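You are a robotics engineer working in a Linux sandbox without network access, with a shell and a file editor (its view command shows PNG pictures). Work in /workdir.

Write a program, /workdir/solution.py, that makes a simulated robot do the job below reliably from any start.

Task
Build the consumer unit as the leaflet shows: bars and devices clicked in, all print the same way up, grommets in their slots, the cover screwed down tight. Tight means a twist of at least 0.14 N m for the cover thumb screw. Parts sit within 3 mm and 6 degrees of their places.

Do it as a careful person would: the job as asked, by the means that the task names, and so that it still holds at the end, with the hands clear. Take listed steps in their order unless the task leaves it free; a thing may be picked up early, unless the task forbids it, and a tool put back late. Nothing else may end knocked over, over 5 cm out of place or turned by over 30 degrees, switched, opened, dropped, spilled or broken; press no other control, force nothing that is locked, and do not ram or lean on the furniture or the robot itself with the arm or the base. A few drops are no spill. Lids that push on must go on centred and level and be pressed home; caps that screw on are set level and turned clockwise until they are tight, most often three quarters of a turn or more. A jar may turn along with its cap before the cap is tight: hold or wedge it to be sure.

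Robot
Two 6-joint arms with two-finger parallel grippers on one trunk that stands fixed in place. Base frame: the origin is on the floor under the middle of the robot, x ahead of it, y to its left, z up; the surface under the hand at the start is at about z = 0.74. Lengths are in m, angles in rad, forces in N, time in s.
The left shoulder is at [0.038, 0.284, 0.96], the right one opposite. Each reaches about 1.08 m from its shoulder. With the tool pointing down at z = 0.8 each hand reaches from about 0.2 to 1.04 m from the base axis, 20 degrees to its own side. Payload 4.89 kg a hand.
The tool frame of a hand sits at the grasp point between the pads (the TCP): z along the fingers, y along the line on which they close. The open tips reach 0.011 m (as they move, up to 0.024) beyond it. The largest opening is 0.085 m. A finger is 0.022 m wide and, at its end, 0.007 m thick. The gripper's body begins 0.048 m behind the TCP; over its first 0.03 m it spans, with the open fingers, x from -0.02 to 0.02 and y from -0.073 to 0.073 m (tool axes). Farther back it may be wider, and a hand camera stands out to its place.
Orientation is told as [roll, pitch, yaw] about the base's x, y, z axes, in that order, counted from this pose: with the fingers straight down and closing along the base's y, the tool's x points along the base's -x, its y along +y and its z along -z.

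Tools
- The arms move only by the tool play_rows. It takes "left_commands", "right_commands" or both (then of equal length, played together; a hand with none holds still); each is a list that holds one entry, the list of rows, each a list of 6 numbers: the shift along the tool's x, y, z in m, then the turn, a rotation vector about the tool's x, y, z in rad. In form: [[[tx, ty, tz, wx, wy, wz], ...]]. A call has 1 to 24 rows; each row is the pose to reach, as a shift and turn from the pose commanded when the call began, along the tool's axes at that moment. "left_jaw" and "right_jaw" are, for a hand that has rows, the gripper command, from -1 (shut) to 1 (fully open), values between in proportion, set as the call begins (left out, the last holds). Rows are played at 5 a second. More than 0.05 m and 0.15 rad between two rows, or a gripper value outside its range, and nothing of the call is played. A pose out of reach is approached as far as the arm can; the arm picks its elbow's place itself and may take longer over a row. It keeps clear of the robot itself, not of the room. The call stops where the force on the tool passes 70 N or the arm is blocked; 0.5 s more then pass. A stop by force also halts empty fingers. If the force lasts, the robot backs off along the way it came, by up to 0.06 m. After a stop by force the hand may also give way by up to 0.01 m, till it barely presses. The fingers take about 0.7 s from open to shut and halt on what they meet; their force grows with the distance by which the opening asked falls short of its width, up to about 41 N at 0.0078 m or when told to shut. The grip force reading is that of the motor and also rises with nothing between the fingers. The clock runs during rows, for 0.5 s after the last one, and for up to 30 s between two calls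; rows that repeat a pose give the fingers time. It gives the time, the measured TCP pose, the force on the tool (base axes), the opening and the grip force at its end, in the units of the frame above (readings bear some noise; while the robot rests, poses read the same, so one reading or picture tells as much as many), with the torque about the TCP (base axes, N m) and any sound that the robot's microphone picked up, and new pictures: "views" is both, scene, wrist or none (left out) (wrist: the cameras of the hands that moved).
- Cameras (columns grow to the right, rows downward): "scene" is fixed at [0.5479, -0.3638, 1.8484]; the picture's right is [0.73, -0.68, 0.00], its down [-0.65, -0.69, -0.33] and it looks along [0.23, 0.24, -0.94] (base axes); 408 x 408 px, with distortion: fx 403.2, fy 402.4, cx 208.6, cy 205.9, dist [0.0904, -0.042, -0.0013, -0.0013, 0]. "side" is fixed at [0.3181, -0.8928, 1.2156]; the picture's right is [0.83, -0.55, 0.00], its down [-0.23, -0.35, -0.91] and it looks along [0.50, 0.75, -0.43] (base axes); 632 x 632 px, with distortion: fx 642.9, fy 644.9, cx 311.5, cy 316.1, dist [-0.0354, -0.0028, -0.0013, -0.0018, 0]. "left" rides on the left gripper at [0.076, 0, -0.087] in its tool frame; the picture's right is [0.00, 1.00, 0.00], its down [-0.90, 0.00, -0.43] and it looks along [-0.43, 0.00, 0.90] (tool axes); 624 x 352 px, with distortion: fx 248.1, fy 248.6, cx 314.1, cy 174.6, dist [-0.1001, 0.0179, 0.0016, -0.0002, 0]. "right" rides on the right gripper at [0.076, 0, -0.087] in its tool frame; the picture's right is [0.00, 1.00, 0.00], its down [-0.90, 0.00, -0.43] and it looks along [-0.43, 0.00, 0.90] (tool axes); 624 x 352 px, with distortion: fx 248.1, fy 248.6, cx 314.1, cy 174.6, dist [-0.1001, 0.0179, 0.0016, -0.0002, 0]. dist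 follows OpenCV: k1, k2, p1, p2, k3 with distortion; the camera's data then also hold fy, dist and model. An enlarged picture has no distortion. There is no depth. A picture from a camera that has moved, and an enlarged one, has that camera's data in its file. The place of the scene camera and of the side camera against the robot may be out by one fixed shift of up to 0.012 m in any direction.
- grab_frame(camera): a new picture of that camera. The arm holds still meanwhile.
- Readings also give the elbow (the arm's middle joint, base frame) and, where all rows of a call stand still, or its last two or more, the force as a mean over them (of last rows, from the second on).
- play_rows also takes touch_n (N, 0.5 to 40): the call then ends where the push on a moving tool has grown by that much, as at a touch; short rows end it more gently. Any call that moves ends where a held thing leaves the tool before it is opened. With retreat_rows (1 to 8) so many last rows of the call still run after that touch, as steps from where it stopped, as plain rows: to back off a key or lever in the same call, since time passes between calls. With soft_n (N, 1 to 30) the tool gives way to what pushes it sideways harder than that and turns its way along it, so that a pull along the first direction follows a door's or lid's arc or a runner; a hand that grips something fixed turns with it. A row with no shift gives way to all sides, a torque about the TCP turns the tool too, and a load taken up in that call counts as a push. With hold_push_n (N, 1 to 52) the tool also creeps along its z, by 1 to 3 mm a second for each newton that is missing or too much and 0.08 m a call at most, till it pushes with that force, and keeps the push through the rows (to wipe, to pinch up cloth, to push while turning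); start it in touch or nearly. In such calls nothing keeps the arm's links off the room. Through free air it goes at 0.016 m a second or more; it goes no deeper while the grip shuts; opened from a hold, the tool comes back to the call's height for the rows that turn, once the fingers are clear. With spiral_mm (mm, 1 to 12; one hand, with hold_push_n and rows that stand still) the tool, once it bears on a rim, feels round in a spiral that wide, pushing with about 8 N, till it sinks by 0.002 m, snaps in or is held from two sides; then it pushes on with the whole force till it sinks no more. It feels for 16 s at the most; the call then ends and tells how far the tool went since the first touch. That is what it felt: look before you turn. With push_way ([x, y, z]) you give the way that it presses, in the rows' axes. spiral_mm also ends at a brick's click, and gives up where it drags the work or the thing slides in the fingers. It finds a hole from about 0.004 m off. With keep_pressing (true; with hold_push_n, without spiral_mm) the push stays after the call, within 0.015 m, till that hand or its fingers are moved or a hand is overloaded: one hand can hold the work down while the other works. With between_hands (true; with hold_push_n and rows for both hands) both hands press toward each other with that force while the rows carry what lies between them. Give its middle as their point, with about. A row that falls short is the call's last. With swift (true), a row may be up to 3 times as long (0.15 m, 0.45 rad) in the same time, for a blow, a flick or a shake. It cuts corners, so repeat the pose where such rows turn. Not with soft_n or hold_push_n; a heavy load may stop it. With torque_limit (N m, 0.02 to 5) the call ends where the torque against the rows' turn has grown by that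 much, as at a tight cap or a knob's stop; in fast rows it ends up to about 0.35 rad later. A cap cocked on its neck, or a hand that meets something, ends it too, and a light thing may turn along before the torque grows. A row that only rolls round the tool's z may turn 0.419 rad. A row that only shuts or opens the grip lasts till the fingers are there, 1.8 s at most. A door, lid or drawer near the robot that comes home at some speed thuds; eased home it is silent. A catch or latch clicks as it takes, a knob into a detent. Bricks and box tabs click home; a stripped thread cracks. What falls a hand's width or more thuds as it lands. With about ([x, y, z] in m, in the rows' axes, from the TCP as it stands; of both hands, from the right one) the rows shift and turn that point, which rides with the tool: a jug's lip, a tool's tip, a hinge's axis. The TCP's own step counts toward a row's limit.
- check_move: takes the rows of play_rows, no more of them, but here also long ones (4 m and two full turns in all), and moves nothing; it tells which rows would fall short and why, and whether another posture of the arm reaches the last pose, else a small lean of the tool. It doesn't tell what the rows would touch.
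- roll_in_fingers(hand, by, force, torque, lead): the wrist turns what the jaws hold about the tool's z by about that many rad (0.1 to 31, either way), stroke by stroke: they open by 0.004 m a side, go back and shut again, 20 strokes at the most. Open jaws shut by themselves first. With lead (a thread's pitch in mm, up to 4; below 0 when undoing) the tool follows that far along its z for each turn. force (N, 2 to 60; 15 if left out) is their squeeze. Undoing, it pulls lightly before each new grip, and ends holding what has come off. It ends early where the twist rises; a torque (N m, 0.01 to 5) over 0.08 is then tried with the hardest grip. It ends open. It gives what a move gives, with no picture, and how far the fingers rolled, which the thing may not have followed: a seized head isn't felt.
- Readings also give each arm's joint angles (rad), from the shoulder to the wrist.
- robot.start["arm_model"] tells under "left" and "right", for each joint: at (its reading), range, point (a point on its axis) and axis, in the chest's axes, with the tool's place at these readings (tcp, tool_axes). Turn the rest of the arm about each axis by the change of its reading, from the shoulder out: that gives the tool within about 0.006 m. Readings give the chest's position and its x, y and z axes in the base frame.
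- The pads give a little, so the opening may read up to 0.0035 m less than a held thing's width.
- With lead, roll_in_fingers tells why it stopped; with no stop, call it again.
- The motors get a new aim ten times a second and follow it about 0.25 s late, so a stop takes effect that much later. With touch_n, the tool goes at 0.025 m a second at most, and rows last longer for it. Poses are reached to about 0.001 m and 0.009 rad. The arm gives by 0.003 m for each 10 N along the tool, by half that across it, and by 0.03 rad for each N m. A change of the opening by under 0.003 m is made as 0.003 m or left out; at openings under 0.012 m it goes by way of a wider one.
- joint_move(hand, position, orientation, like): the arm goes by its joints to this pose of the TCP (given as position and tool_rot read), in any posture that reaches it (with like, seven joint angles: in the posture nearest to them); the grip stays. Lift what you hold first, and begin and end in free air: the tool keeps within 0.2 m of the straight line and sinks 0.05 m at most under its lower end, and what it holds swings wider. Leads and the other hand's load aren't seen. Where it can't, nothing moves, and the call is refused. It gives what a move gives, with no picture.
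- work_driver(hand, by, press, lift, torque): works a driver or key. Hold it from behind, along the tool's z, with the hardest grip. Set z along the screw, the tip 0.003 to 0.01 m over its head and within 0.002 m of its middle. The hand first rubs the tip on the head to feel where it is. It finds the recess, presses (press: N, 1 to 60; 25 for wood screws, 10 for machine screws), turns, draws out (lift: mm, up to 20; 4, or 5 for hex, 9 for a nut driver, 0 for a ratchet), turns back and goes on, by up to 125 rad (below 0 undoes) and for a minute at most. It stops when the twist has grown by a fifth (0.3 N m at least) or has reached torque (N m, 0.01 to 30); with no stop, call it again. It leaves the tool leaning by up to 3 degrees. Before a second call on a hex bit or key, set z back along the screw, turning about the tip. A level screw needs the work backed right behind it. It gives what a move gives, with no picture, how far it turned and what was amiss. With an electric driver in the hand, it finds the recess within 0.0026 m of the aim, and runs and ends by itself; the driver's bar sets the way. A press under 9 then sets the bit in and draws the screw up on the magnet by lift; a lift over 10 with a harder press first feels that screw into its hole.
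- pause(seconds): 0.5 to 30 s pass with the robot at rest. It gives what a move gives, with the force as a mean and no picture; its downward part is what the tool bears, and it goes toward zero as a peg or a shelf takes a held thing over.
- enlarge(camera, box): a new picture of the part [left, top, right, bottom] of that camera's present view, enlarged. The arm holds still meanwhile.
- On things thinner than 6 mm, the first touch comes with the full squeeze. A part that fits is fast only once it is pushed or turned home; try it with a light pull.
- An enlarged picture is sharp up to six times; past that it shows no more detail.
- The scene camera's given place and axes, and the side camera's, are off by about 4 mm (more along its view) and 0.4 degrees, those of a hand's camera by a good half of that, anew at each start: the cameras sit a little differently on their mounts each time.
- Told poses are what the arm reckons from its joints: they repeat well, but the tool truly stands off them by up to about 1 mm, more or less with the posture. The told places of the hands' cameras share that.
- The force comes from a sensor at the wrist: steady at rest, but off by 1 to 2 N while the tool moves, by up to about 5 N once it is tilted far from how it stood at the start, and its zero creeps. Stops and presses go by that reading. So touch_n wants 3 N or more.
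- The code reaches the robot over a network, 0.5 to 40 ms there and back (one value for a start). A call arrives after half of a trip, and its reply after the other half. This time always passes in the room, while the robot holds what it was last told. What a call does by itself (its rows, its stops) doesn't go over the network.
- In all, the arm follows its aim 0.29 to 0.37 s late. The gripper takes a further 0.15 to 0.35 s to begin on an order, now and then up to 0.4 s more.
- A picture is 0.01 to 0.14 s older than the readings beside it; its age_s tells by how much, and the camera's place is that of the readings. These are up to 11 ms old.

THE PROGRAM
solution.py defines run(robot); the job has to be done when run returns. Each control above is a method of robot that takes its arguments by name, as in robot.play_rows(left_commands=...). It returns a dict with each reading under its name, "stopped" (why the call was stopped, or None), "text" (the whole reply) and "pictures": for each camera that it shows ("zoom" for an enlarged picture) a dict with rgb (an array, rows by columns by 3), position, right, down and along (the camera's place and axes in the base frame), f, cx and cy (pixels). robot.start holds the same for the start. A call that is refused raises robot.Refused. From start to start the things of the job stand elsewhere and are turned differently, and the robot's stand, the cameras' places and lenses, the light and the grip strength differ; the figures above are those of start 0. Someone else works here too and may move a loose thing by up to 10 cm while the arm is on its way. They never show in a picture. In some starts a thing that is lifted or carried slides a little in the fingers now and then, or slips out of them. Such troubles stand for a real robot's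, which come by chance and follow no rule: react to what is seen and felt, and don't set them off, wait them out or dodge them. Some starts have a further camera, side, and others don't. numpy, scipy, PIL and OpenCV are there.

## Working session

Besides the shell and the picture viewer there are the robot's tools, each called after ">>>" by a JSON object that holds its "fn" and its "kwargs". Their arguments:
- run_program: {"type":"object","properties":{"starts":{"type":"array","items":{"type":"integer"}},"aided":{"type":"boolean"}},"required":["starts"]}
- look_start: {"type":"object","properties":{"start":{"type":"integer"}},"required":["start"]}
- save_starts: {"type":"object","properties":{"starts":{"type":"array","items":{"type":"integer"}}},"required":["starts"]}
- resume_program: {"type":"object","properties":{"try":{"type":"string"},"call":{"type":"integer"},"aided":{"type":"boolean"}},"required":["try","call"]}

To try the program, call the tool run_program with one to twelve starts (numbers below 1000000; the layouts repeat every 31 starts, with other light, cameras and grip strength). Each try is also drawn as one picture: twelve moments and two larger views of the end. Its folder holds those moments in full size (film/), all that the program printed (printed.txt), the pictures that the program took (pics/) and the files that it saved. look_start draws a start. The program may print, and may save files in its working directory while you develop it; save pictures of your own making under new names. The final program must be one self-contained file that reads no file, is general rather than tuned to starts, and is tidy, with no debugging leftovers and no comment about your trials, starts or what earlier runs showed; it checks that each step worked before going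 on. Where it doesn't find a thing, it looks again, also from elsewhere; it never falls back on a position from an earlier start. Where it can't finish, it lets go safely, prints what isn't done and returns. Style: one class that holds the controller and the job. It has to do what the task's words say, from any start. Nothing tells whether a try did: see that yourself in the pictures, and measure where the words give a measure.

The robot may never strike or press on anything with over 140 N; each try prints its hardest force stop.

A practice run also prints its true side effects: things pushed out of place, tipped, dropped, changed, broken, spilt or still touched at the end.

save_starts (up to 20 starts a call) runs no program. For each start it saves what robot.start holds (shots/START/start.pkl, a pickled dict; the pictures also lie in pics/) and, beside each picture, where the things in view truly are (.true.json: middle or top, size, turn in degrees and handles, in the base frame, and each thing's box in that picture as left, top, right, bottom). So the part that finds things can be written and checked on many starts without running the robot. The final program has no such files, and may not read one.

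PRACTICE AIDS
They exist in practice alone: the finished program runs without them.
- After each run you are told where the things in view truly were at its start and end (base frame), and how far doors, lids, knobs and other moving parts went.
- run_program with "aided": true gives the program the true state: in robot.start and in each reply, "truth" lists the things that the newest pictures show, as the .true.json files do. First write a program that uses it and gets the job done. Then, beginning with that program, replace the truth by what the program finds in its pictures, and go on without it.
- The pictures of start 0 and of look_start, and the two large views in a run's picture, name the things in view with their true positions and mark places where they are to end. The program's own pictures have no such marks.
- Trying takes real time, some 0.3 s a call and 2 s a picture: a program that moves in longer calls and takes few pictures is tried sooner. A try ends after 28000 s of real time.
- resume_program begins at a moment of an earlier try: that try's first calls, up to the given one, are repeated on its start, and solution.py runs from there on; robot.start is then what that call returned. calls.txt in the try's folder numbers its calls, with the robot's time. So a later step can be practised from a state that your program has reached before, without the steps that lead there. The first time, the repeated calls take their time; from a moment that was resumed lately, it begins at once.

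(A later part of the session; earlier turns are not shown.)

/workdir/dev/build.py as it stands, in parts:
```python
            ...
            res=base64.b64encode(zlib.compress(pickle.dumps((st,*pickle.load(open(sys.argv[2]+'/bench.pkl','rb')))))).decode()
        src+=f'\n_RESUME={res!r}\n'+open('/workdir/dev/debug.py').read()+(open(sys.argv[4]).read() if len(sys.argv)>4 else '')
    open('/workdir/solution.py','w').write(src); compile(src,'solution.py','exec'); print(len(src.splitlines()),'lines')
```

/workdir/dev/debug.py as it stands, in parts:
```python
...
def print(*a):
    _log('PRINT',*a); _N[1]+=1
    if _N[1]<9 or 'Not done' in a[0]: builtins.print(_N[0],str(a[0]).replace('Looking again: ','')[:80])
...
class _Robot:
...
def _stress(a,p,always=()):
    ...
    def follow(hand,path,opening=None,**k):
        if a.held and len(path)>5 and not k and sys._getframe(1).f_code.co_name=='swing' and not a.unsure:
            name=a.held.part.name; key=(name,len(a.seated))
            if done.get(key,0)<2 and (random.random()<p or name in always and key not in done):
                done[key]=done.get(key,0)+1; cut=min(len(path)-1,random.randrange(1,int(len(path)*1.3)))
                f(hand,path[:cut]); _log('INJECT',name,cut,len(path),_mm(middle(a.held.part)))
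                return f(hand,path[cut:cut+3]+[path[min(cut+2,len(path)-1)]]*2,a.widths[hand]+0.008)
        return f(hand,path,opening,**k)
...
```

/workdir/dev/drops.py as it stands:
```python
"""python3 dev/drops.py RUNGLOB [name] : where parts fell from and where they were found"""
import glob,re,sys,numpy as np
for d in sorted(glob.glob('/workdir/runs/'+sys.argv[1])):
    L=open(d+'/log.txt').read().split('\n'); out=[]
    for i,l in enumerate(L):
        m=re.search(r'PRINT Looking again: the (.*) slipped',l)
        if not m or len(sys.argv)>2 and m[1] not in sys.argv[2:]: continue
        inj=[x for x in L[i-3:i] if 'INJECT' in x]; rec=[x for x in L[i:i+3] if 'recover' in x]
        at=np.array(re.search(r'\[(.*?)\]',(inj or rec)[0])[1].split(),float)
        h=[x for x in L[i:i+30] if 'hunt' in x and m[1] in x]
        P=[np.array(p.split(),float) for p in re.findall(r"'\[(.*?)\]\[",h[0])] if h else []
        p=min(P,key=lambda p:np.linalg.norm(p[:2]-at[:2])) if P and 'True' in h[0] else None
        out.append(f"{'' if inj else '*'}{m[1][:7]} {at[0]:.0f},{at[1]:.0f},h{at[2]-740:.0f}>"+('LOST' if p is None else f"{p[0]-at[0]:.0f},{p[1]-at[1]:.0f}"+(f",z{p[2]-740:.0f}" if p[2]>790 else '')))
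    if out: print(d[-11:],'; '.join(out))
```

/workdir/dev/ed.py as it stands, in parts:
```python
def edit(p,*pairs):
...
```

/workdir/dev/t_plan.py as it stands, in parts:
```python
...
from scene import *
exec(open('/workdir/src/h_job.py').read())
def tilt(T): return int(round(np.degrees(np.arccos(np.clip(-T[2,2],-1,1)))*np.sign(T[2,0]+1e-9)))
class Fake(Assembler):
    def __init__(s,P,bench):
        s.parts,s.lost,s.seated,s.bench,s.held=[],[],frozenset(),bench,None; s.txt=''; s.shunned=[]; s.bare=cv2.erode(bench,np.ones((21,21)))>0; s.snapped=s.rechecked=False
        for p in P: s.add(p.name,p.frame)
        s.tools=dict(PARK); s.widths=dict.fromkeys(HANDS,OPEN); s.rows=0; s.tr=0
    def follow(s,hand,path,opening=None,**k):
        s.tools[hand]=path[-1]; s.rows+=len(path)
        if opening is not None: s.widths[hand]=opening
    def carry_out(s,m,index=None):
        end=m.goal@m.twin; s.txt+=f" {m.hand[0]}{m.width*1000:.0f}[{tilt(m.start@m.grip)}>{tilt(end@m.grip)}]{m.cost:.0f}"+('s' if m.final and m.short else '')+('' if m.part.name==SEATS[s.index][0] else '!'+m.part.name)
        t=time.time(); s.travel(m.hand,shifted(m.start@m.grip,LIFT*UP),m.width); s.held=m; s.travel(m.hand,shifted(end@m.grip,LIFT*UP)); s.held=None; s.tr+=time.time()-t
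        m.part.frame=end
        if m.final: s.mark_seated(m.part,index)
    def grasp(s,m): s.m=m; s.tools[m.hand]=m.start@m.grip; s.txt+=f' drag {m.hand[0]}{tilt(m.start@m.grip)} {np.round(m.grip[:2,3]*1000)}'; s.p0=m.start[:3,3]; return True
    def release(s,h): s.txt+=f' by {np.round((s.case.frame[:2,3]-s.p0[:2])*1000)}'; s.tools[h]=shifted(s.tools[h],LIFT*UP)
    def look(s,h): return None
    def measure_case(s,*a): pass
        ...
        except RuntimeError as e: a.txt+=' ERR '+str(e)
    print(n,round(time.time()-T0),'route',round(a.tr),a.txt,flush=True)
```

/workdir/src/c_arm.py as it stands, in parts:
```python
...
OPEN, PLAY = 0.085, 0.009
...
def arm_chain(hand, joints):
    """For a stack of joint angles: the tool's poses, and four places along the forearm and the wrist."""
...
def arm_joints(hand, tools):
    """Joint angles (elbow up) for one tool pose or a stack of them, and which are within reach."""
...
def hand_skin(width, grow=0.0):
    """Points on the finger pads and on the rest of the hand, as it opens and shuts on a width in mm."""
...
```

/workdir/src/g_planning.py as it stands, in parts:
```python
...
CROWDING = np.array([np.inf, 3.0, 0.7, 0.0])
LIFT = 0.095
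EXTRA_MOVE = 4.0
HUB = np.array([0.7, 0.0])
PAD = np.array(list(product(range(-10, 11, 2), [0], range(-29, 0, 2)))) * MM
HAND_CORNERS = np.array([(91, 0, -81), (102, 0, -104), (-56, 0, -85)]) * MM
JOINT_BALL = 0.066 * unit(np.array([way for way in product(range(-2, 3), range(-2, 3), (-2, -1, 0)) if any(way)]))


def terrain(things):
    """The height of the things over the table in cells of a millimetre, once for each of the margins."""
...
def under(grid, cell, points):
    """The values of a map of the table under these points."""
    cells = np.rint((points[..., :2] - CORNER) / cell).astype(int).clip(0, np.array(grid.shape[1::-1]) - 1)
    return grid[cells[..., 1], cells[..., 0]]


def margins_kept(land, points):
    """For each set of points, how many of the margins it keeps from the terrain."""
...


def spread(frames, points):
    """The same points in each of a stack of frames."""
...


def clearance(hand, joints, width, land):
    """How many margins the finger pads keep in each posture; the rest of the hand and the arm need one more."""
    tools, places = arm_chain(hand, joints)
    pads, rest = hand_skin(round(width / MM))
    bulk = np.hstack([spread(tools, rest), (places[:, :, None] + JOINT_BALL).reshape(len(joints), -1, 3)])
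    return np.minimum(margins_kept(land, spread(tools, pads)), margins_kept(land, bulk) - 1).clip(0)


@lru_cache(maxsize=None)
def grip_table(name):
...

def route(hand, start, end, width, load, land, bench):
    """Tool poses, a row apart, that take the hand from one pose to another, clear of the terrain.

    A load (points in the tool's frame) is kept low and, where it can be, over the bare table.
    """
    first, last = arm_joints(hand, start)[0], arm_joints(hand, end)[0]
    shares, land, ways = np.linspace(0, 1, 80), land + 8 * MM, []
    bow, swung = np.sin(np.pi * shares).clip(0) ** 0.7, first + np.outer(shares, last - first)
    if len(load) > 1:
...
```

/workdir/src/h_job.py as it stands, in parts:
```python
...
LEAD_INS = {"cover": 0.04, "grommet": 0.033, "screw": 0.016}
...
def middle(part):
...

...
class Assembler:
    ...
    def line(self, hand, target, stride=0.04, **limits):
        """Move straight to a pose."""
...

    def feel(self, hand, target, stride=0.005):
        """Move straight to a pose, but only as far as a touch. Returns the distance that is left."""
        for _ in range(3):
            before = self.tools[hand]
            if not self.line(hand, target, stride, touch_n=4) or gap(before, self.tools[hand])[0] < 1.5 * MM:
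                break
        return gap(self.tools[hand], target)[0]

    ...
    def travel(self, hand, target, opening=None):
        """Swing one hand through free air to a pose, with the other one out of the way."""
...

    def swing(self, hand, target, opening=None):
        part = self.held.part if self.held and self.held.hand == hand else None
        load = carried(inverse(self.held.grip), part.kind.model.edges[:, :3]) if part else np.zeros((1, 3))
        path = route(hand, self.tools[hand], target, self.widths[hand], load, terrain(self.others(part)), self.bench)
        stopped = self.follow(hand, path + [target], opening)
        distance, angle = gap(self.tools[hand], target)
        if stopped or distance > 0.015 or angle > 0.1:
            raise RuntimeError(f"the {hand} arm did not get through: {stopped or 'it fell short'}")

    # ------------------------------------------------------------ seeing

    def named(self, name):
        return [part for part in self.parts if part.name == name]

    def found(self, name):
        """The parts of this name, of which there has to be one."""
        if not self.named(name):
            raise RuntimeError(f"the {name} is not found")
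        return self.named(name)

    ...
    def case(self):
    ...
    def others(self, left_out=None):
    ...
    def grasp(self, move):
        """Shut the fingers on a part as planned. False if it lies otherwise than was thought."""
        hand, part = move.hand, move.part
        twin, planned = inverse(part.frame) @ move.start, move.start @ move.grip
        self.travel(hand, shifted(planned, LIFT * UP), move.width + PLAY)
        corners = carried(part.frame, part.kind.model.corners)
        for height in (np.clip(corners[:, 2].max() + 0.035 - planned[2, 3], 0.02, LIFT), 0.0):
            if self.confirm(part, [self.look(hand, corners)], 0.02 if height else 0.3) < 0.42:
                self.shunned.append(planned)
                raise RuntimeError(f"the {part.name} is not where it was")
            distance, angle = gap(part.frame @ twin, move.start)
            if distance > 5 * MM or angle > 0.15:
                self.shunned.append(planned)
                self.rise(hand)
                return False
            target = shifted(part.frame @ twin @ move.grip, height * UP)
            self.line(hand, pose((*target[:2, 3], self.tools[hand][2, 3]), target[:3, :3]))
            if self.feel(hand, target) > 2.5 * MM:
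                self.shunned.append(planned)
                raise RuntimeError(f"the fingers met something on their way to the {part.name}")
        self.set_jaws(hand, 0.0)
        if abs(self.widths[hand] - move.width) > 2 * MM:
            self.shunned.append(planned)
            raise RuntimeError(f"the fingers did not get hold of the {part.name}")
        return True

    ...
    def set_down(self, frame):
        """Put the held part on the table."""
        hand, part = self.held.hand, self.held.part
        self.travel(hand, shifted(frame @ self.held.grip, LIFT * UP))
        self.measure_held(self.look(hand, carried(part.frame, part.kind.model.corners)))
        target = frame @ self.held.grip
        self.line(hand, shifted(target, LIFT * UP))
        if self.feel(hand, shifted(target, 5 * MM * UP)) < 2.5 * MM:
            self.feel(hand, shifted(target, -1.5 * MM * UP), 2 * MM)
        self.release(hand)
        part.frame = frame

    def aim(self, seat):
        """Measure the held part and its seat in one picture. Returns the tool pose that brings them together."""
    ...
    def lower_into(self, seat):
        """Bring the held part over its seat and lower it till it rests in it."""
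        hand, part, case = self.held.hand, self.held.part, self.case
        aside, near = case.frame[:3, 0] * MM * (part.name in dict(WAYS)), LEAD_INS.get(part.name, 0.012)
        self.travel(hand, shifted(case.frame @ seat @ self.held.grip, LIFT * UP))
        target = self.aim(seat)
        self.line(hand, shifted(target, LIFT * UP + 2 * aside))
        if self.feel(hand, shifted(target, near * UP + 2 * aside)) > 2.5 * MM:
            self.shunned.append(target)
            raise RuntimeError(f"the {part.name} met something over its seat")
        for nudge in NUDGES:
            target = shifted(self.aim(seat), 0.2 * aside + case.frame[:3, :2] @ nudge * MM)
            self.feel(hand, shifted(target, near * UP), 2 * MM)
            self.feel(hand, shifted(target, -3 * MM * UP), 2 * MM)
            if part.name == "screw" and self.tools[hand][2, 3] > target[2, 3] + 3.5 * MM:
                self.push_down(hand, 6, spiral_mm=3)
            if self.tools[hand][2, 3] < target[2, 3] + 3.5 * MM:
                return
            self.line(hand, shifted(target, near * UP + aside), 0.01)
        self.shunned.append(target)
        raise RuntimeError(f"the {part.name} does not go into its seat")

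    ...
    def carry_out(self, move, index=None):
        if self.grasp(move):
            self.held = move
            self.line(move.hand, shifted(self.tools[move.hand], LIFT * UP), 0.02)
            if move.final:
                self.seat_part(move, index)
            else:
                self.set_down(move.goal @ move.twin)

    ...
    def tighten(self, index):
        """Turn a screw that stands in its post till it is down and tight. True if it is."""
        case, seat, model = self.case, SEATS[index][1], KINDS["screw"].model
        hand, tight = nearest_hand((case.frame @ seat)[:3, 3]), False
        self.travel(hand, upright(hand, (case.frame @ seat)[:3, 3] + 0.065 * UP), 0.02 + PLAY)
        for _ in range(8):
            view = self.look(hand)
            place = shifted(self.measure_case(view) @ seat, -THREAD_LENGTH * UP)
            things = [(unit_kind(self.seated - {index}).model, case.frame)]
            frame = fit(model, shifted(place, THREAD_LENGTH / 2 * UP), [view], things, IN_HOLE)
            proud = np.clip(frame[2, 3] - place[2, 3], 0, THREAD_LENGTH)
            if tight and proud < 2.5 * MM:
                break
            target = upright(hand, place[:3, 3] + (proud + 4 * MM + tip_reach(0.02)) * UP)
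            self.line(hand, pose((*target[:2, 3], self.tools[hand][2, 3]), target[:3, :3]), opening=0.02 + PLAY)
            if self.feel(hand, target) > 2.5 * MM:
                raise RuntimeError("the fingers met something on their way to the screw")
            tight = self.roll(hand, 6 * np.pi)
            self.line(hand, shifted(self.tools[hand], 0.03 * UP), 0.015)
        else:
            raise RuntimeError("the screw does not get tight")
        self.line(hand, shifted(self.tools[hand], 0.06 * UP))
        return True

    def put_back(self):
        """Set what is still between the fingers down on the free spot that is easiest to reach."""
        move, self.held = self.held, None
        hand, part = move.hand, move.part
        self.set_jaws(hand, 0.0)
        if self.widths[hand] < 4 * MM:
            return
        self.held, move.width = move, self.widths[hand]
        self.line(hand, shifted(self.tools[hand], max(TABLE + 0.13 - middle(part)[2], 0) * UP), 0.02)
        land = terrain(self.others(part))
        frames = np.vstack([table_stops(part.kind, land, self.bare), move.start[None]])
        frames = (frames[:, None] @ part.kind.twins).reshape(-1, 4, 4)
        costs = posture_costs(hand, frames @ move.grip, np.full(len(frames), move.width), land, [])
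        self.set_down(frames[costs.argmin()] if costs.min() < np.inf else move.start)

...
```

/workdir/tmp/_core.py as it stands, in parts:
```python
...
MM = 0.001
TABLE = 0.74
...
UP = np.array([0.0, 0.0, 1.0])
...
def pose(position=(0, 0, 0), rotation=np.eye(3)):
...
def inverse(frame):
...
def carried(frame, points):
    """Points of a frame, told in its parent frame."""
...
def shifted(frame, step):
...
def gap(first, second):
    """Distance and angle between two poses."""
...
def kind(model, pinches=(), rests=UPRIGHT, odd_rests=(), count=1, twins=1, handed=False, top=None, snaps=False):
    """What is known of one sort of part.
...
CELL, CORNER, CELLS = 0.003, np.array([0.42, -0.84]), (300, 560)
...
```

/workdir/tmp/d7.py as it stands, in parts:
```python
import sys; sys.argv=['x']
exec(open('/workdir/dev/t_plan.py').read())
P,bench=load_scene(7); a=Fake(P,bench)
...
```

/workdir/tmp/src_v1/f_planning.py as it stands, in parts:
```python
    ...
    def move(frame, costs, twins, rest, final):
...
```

```bash
cd /workdir; cp -r src tmp/src_v5; python3 - <<'E'
import sys,re; sys.path.insert(0,'dev')
from ed import edit
edit('src/g_planning.py',
('HUB = np.array([0.7, 0.0])\n','''HUB = np.array([0.7, 0.0])
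SHARES = np.linspace(0, 1, 80)
BOW = np.sin(np.pi * SHARES).clip(0) ** 0.7
SWING_STRIDE, CARRY_STRIDE = 0.043, 0.025
'''),
(('def clearance(hand','@lru_cache'),
'''def arm_skin(hand, joints, width):
    """For each posture: points on the finger pads, and points on the rest of the hand and on the arm."""
    tools, places = arm_chain(hand, joints)
    pads, rest = hand_skin(round(width / MM))
    balls = (places[:, :, None] + JOINT_BALL).reshape(len(joints), -1, 3)
    return spread(tools, pads), np.hstack([spread(tools, rest), balls])


def clearance(hand, joints, width, land):
    """How many margins the finger pads keep in each posture; the rest of the hand and the arm need one more."""
    pads, rest = arm_skin(hand, joints, width)
    return np.minimum(margins_kept(land, pads), margins_kept(land, rest) - 1).clip(0)


'''),
(('def route(hand',None),
'''def swung(hand, start, end):
    """The postures on the way from one tool pose to another if all joints turn evenly."""
    first, last = arm_joints(hand, start)[0], arm_joints(hand, end)[0]
    return first + np.outer(SHARES, last - first)


def progress(tools):
    """How far it is along a path to each of its poses; a turn counts as a shift of 0.3 m to the radian."""
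    turns = Rotation.from_matrix(tools[1:, :3, :3] @ tools[:-1, :3, :3].transpose(0, 2, 1)).magnitude()
    return np.r_[0, np.cumsum(np.maximum(np.linalg.norm(np.diff(tools[:, :3, 3], axis=0), axis=1), 0.3 * turns) + 1e-9)]


def in_rows(hand, joints, stride):
    """The tool poses along a path of postures, a stride apart."""
    way = progress(arm_chain(hand, joints)[0])
    steps = np.linspace(0, way[-1], int(way[-1] / stride) + 2)
    return list(arm_chain(hand, np.stack([np.interp(steps, way, angles) for angles in joints.T], axis=1))[0])


def swing_route(hand, start, end, width, land):
    """Tool poses, a row apart, that take an empty hand from one pose to another, in an arch over the terrain."""
    def arched(arch):
        return swung(hand, start, end) - np.outer(arch * BOW, [0, 1, 0, 1, 0, 0])

    def cost(arch):
        return 3 * arch + CROWDING[clearance(hand, arched(arch), width, land + 8 * MM)].clip(0, 100).sum()

    return in_rows(hand, arched(min((0, 0.06, 0.12, 0.2, 0.3, 0.45), key=cost)), SWING_STRIDE)[1:]


def carry_route(hand, start, end, width, load, land, bench):
    """Tool poses, a row apart, that take a load (points in the tool's frame) from over one pose to over another.

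    The load stays just clear of the terrain and, where it can, over bare table and far from the edge.
    """
    ground = cv2.dilate(land[..., -1], np.ones((17, 17))) + 8 * MM + 0.04 * np.ptp(load, axis=0).max()
    crowded = cv2.blur((land[::3, ::3, 0] > TABLE + 0.004).astype(np.float32), (25, 25))
    inland, even = CELL * cv2.distanceTransform(bench, cv2.DIST_L2, 3), arm_chain(hand, swung(hand, start, end))[0]
    straight, ways = start[:3, 3] + np.outer(SHARES, (end - start)[:3, 3]), []
    bulges = product((-0.16, -0.08, 0, 0.06, 0.12), (-0.08, 0, 0.08), [0])
    for places in [even[:, :3, 3]] + [straight + np.outer(BOW, bulge) for bulge in bulges]:
        tools = even.copy()
        tools[:, :3, 3] = places
        points = np.hstack([spread(tools, load), *arm_skin(hand, arm_joints(hand, tools)[0], width)])
        lifts = (under(ground, MM, points) - points[..., 2]).max(axis=1)
        lifts[[0, -1]] = lifts[[0, -1]].clip(0)
        way = progress(tools)
        tools[:, 2, 3] = (places[:, 2] + lifts - 0.8 * (np.abs(way - way[:, None]) - 0.015).clip(0)).max(axis=1)
        joints, reached = arm_joints(hand, tools)
        falls = spread(tools, load)[..., 2].min(axis=1) - TABLE
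        risks = 0.1 + 3 * falls + under(crowded, CELL, places) \\
            + 10 * np.exp(-under(inland, CELL, places) / (0.015 + 0.45 * falls))
        faults = (~reached).sum() + (np.abs(np.diff(joints, axis=0)) > 0.3).sum() \\
            + (clearance(hand, joints, width, land) < 3).sum()
        ways.append((np.diff(progress(tools)) @ risks[1:] + 2 * faults, joints))
    return in_rows(hand, min(ways, key=score_of)[1], CARRY_STRIDE)
'''))
edit('src/h_job.py',
('''    def feel(self''','''    def align(self, hand, target, **limits):
        """Move straight over a pose, at the present height."""
        self.line(hand, pose((*target[:2, 3], self.tools[hand][2, 3]), target[:3, :3]), **limits)

    def feel(self'''),
(('    def swing(self','    # ------------------------------------------------------------ seeing'),
'''    def swing(self, hand, target, opening=None):
        self.run_route(hand, swing_route(hand, self.tools[hand], target, self.widths[hand], terrain(self.others())), opening)

    def carry(self, target):
        """Lift the held part and take the tool to a pose, or as near over it as the things there allow."""
        hand, part = self.held.hand, self.held.part
        model, land = part.kind.model, terrain(self.others(part))
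        load = carried(inverse(self.held.grip), np.vstack([model.edges[::2, :3], model.faces.points[::4]]))
        path = carry_route(hand, self.tools[hand], target, self.widths[hand], load, land, self.bench)
        self.line(hand, path[0], 0.02)
        self.run_route(hand, path[1:])

    def run_route(self, hand, path, opening=None):
        stopped = self.follow(hand, path + path[-1:], opening)
        distance, angle = gap(self.tools[hand], path[-1])
        if stopped or distance > 0.015 or angle > 0.1:
            raise RuntimeError(f"the {hand} arm did not get through: {stopped or 'it fell short'}")

'''),
('''        self.run_route(hand, swing_route(hand, self.tools[hand], target, self.widths[hand], terrain(self.others())), opening)
''','''        path = swing_route(hand, self.tools[hand], target, self.widths[hand], terrain(self.others()))
        self.run_route(hand, path, opening)
'''),
('self.line(hand, pose((*target[:2, 3], self.tools[hand][2, 3]), target[:3, :3]))\n            if self.feel','self.align(hand, target)\n            if self.feel'),
('self.line(hand, pose((*target[:2, 3], self.tools[hand][2, 3]), target[:3, :3]), opening=0.02 + PLAY)','self.align(hand, target, opening=0.02 + PLAY)'),
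('self.travel(hand, shifted(frame @ self.held.grip, LIFT * UP))','self.carry(frame @ self.held.grip)'),
('''        target = frame @ self.held.grip
        self.line(hand, shifted(target, LIFT * UP))''','''        target = frame @ self.held.grip
        self.align(hand, target)'''),
('''        self.travel(hand, shifted(case.frame @ seat @ self.held.grip, LIFT * UP))
        target = self.aim(seat)
        self.line(hand, shifted(target, LIFT * UP + 2 * aside))
''','''        self.carry(shifted(case.frame @ seat @ self.held.grip, max(near + 0.02, 0.07 - seat[2, 3]) * UP))
        target = self.aim(seat)
        self.align(hand, shifted(target, 2 * aside))
'''),
('''            self.line(move.hand, shifted(self.tools[move.hand], LIFT * UP), 0.02)
            if move.final''','''            if move.final'''),
('''        self.line(hand, shifted(self.tools[hand], max(TABLE + 0.13 - middle(part)[2], 0) * UP), 0.02)
''',''))
edit('dev/debug.py',("sys._getframe(1).f_code.co_name=='swing'","sys._getframe(1).f_code.co_name=='run_route'"),("len(path)>5","len(path)>2"),("int(len(path)*1.3))","int(len(path)*1.2))"))
edit('dev/t_plan.py',("s.held=m; s.travel(m.hand,shifted(end@m.grip,LIFT*UP)); s.held=None;","""s.held=m; s.tools[m.hand]=m.start@m.grip; s.path=[]; near=LEAD_INS.get(m.part.name,.012); tg=shifted(end@m.grip,max(near+.02,.07-(end[2,3]-TABLE))*UP*m.final); s.carry(tg); s.held=None
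        P=np.array(s.path); low=spread(P@inverse(m.grip),m.part.kind.model.edges[:,:3])[...,2].min(axis=1)-TABLE; J,ok=arm_joints(m.hand,P); CL=clearance(m.hand,J,m.width,terrain(s.others(m.part)))
        STAT.append((m.part.name,m.final,len(P),np.median(low),low.max(),P[-1,2,3]-tg[2,3],(~ok).sum(),(CL[6:]<3).sum(),P[:,0,3].min()-min(P[0,0,3],P[-1,0,3]),max(gap(a,b)[1] for a,b in zip(P,P[1:])))); s.tools[m.hand]=shifted(end@m.grip,LIFT*UP);"""),
("s.tools[hand]=path[-1];","s.tools[hand]=path[-1]; s.path=getattr(s,'path',[])+path;"),("class Fake","STAT=[]\nclass Fake"),
("    print(n,round","    if not os.environ.get('QUIET'): print(n,round"))
open('dev/t_plan.py','a').write('''if os.environ.get('QUIET'):
    for key in sorted({(s[0].split()[-1],s[1]) for s in STAT}):
        A=np.array([s[2:] for s in STAT if (s[0].split()[-1],s[1])==key],float)
        print(key,len(A),'rows',int(A[:,0].mean()),int(A[:,0].max()),'low med/max',(A[:,1:3].mean(0)*1000).round(),int(A[:,2].max()*1000),'extra end',int(A[:,3].mean()*1000),int(A[:,3].max()*1000),'unreached',A[:,4].sum(),'close',A[:,5].sum(),'xback',int(A[:,6].min()*1000),round(A[:,7].max(),2))
''')
E
cat src/*.py | awk 'length>120'; time QUIET=1 python3 dev/t_plan.py 0 2 4 6 13
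```

```text
('RCD', False) 3 rows 40 56 low med/max [57. 71.] 89 extra end 38 70 unreached 0.0 close 0.0 xback 0 0.08
('RCD', True) 5 rows 38 52 low med/max [59. 96.] 95 extra end 25 25 unreached 0.0 close 0.0 xback -18 0.08
('bar', False) 15 rows 36 56 low med/max [34. 55.] 89 extra end 34 75 unreached 0.0 close 0.0 xback 0 0.08
('bar', True) 10 rows 35 73 low med/max [61. 77.] 88 extra end 0 0 unreached 0.0 close 0.0 xback 0 0.08
('blank', False) 2 rows 34 39 low med/max [17. 26.] 34 extra end 26 34 unreached 0.0 close 0.0 xback -26 0.08
('blank', True) 10 rows 36 54 low med/max [37. 94.] 97 extra end 23 27 unreached 0.0 close 0.0 xback -23 0.08
('breaker', False) 4 rows 24 29 low med/max [35. 58.] 90 extra end 35 36 unreached 0.0 close 0.0 xback 0 0.08
('breaker', True) 30 rows 28 60 low med/max [62. 96.] 96 extra end 25 26 unreached 0.0 close 0.0 xback -116 0.08
('cover', True) 5 rows 30 43 low med/max [ 81. 106.] 106 extra end 0 0 unreached 0.0 close 0.0 xback 0 0.08
('grommet', False) 2 rows 31 40 low med/max [28. 49.] 55 extra end 33 42 unreached 0.0 close 0.0 xback 0 0.08
('grommet', True) 15 rows 28 60 low med/max [43. 80.] 92 extra end 0 0 unreached 0.0 close 0.0 xback -10 0.08
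('isolator', False) 4 rows 35 42 low med/max [53. 79.] 91 extra end 47 71 unreached 0.0 close 0.0 xback 0 0.08
('isolator', True) 5 rows 29 56 low med/max [74. 81.] 91 extra end 0 1 unreached 0.0 close 0.0 xback 0 0.08
('screw', False) 5 rows 24 36 low med/max [24. 31.] 60 extra end 17 32 unreached 0.0 close 0.0 xback 0 0.08
('screw', True) 10 rows 42 56 low med/max [43. 83.] 87 extra end 0 0 unreached 0.0 close 0.0 xback 0 0.08
real	2m41.572s
user	2m45.371s
sys	0m7.374s
```

```bash
cd /workdir && ls && wc -l src/*.py
```

```text
dev
pics
runs
shots
show_true.py
solution.py
src
start0
tmp
  205 src/a_geometry.py
  162 src/b_parts.py
   85 src/c_arm.py
  153 src/d_vision.py
  219 src/e_finding.py
  116 src/f_search.py
  257 src/g_planning.py
  641 src/h_job.py
 1838 total
```

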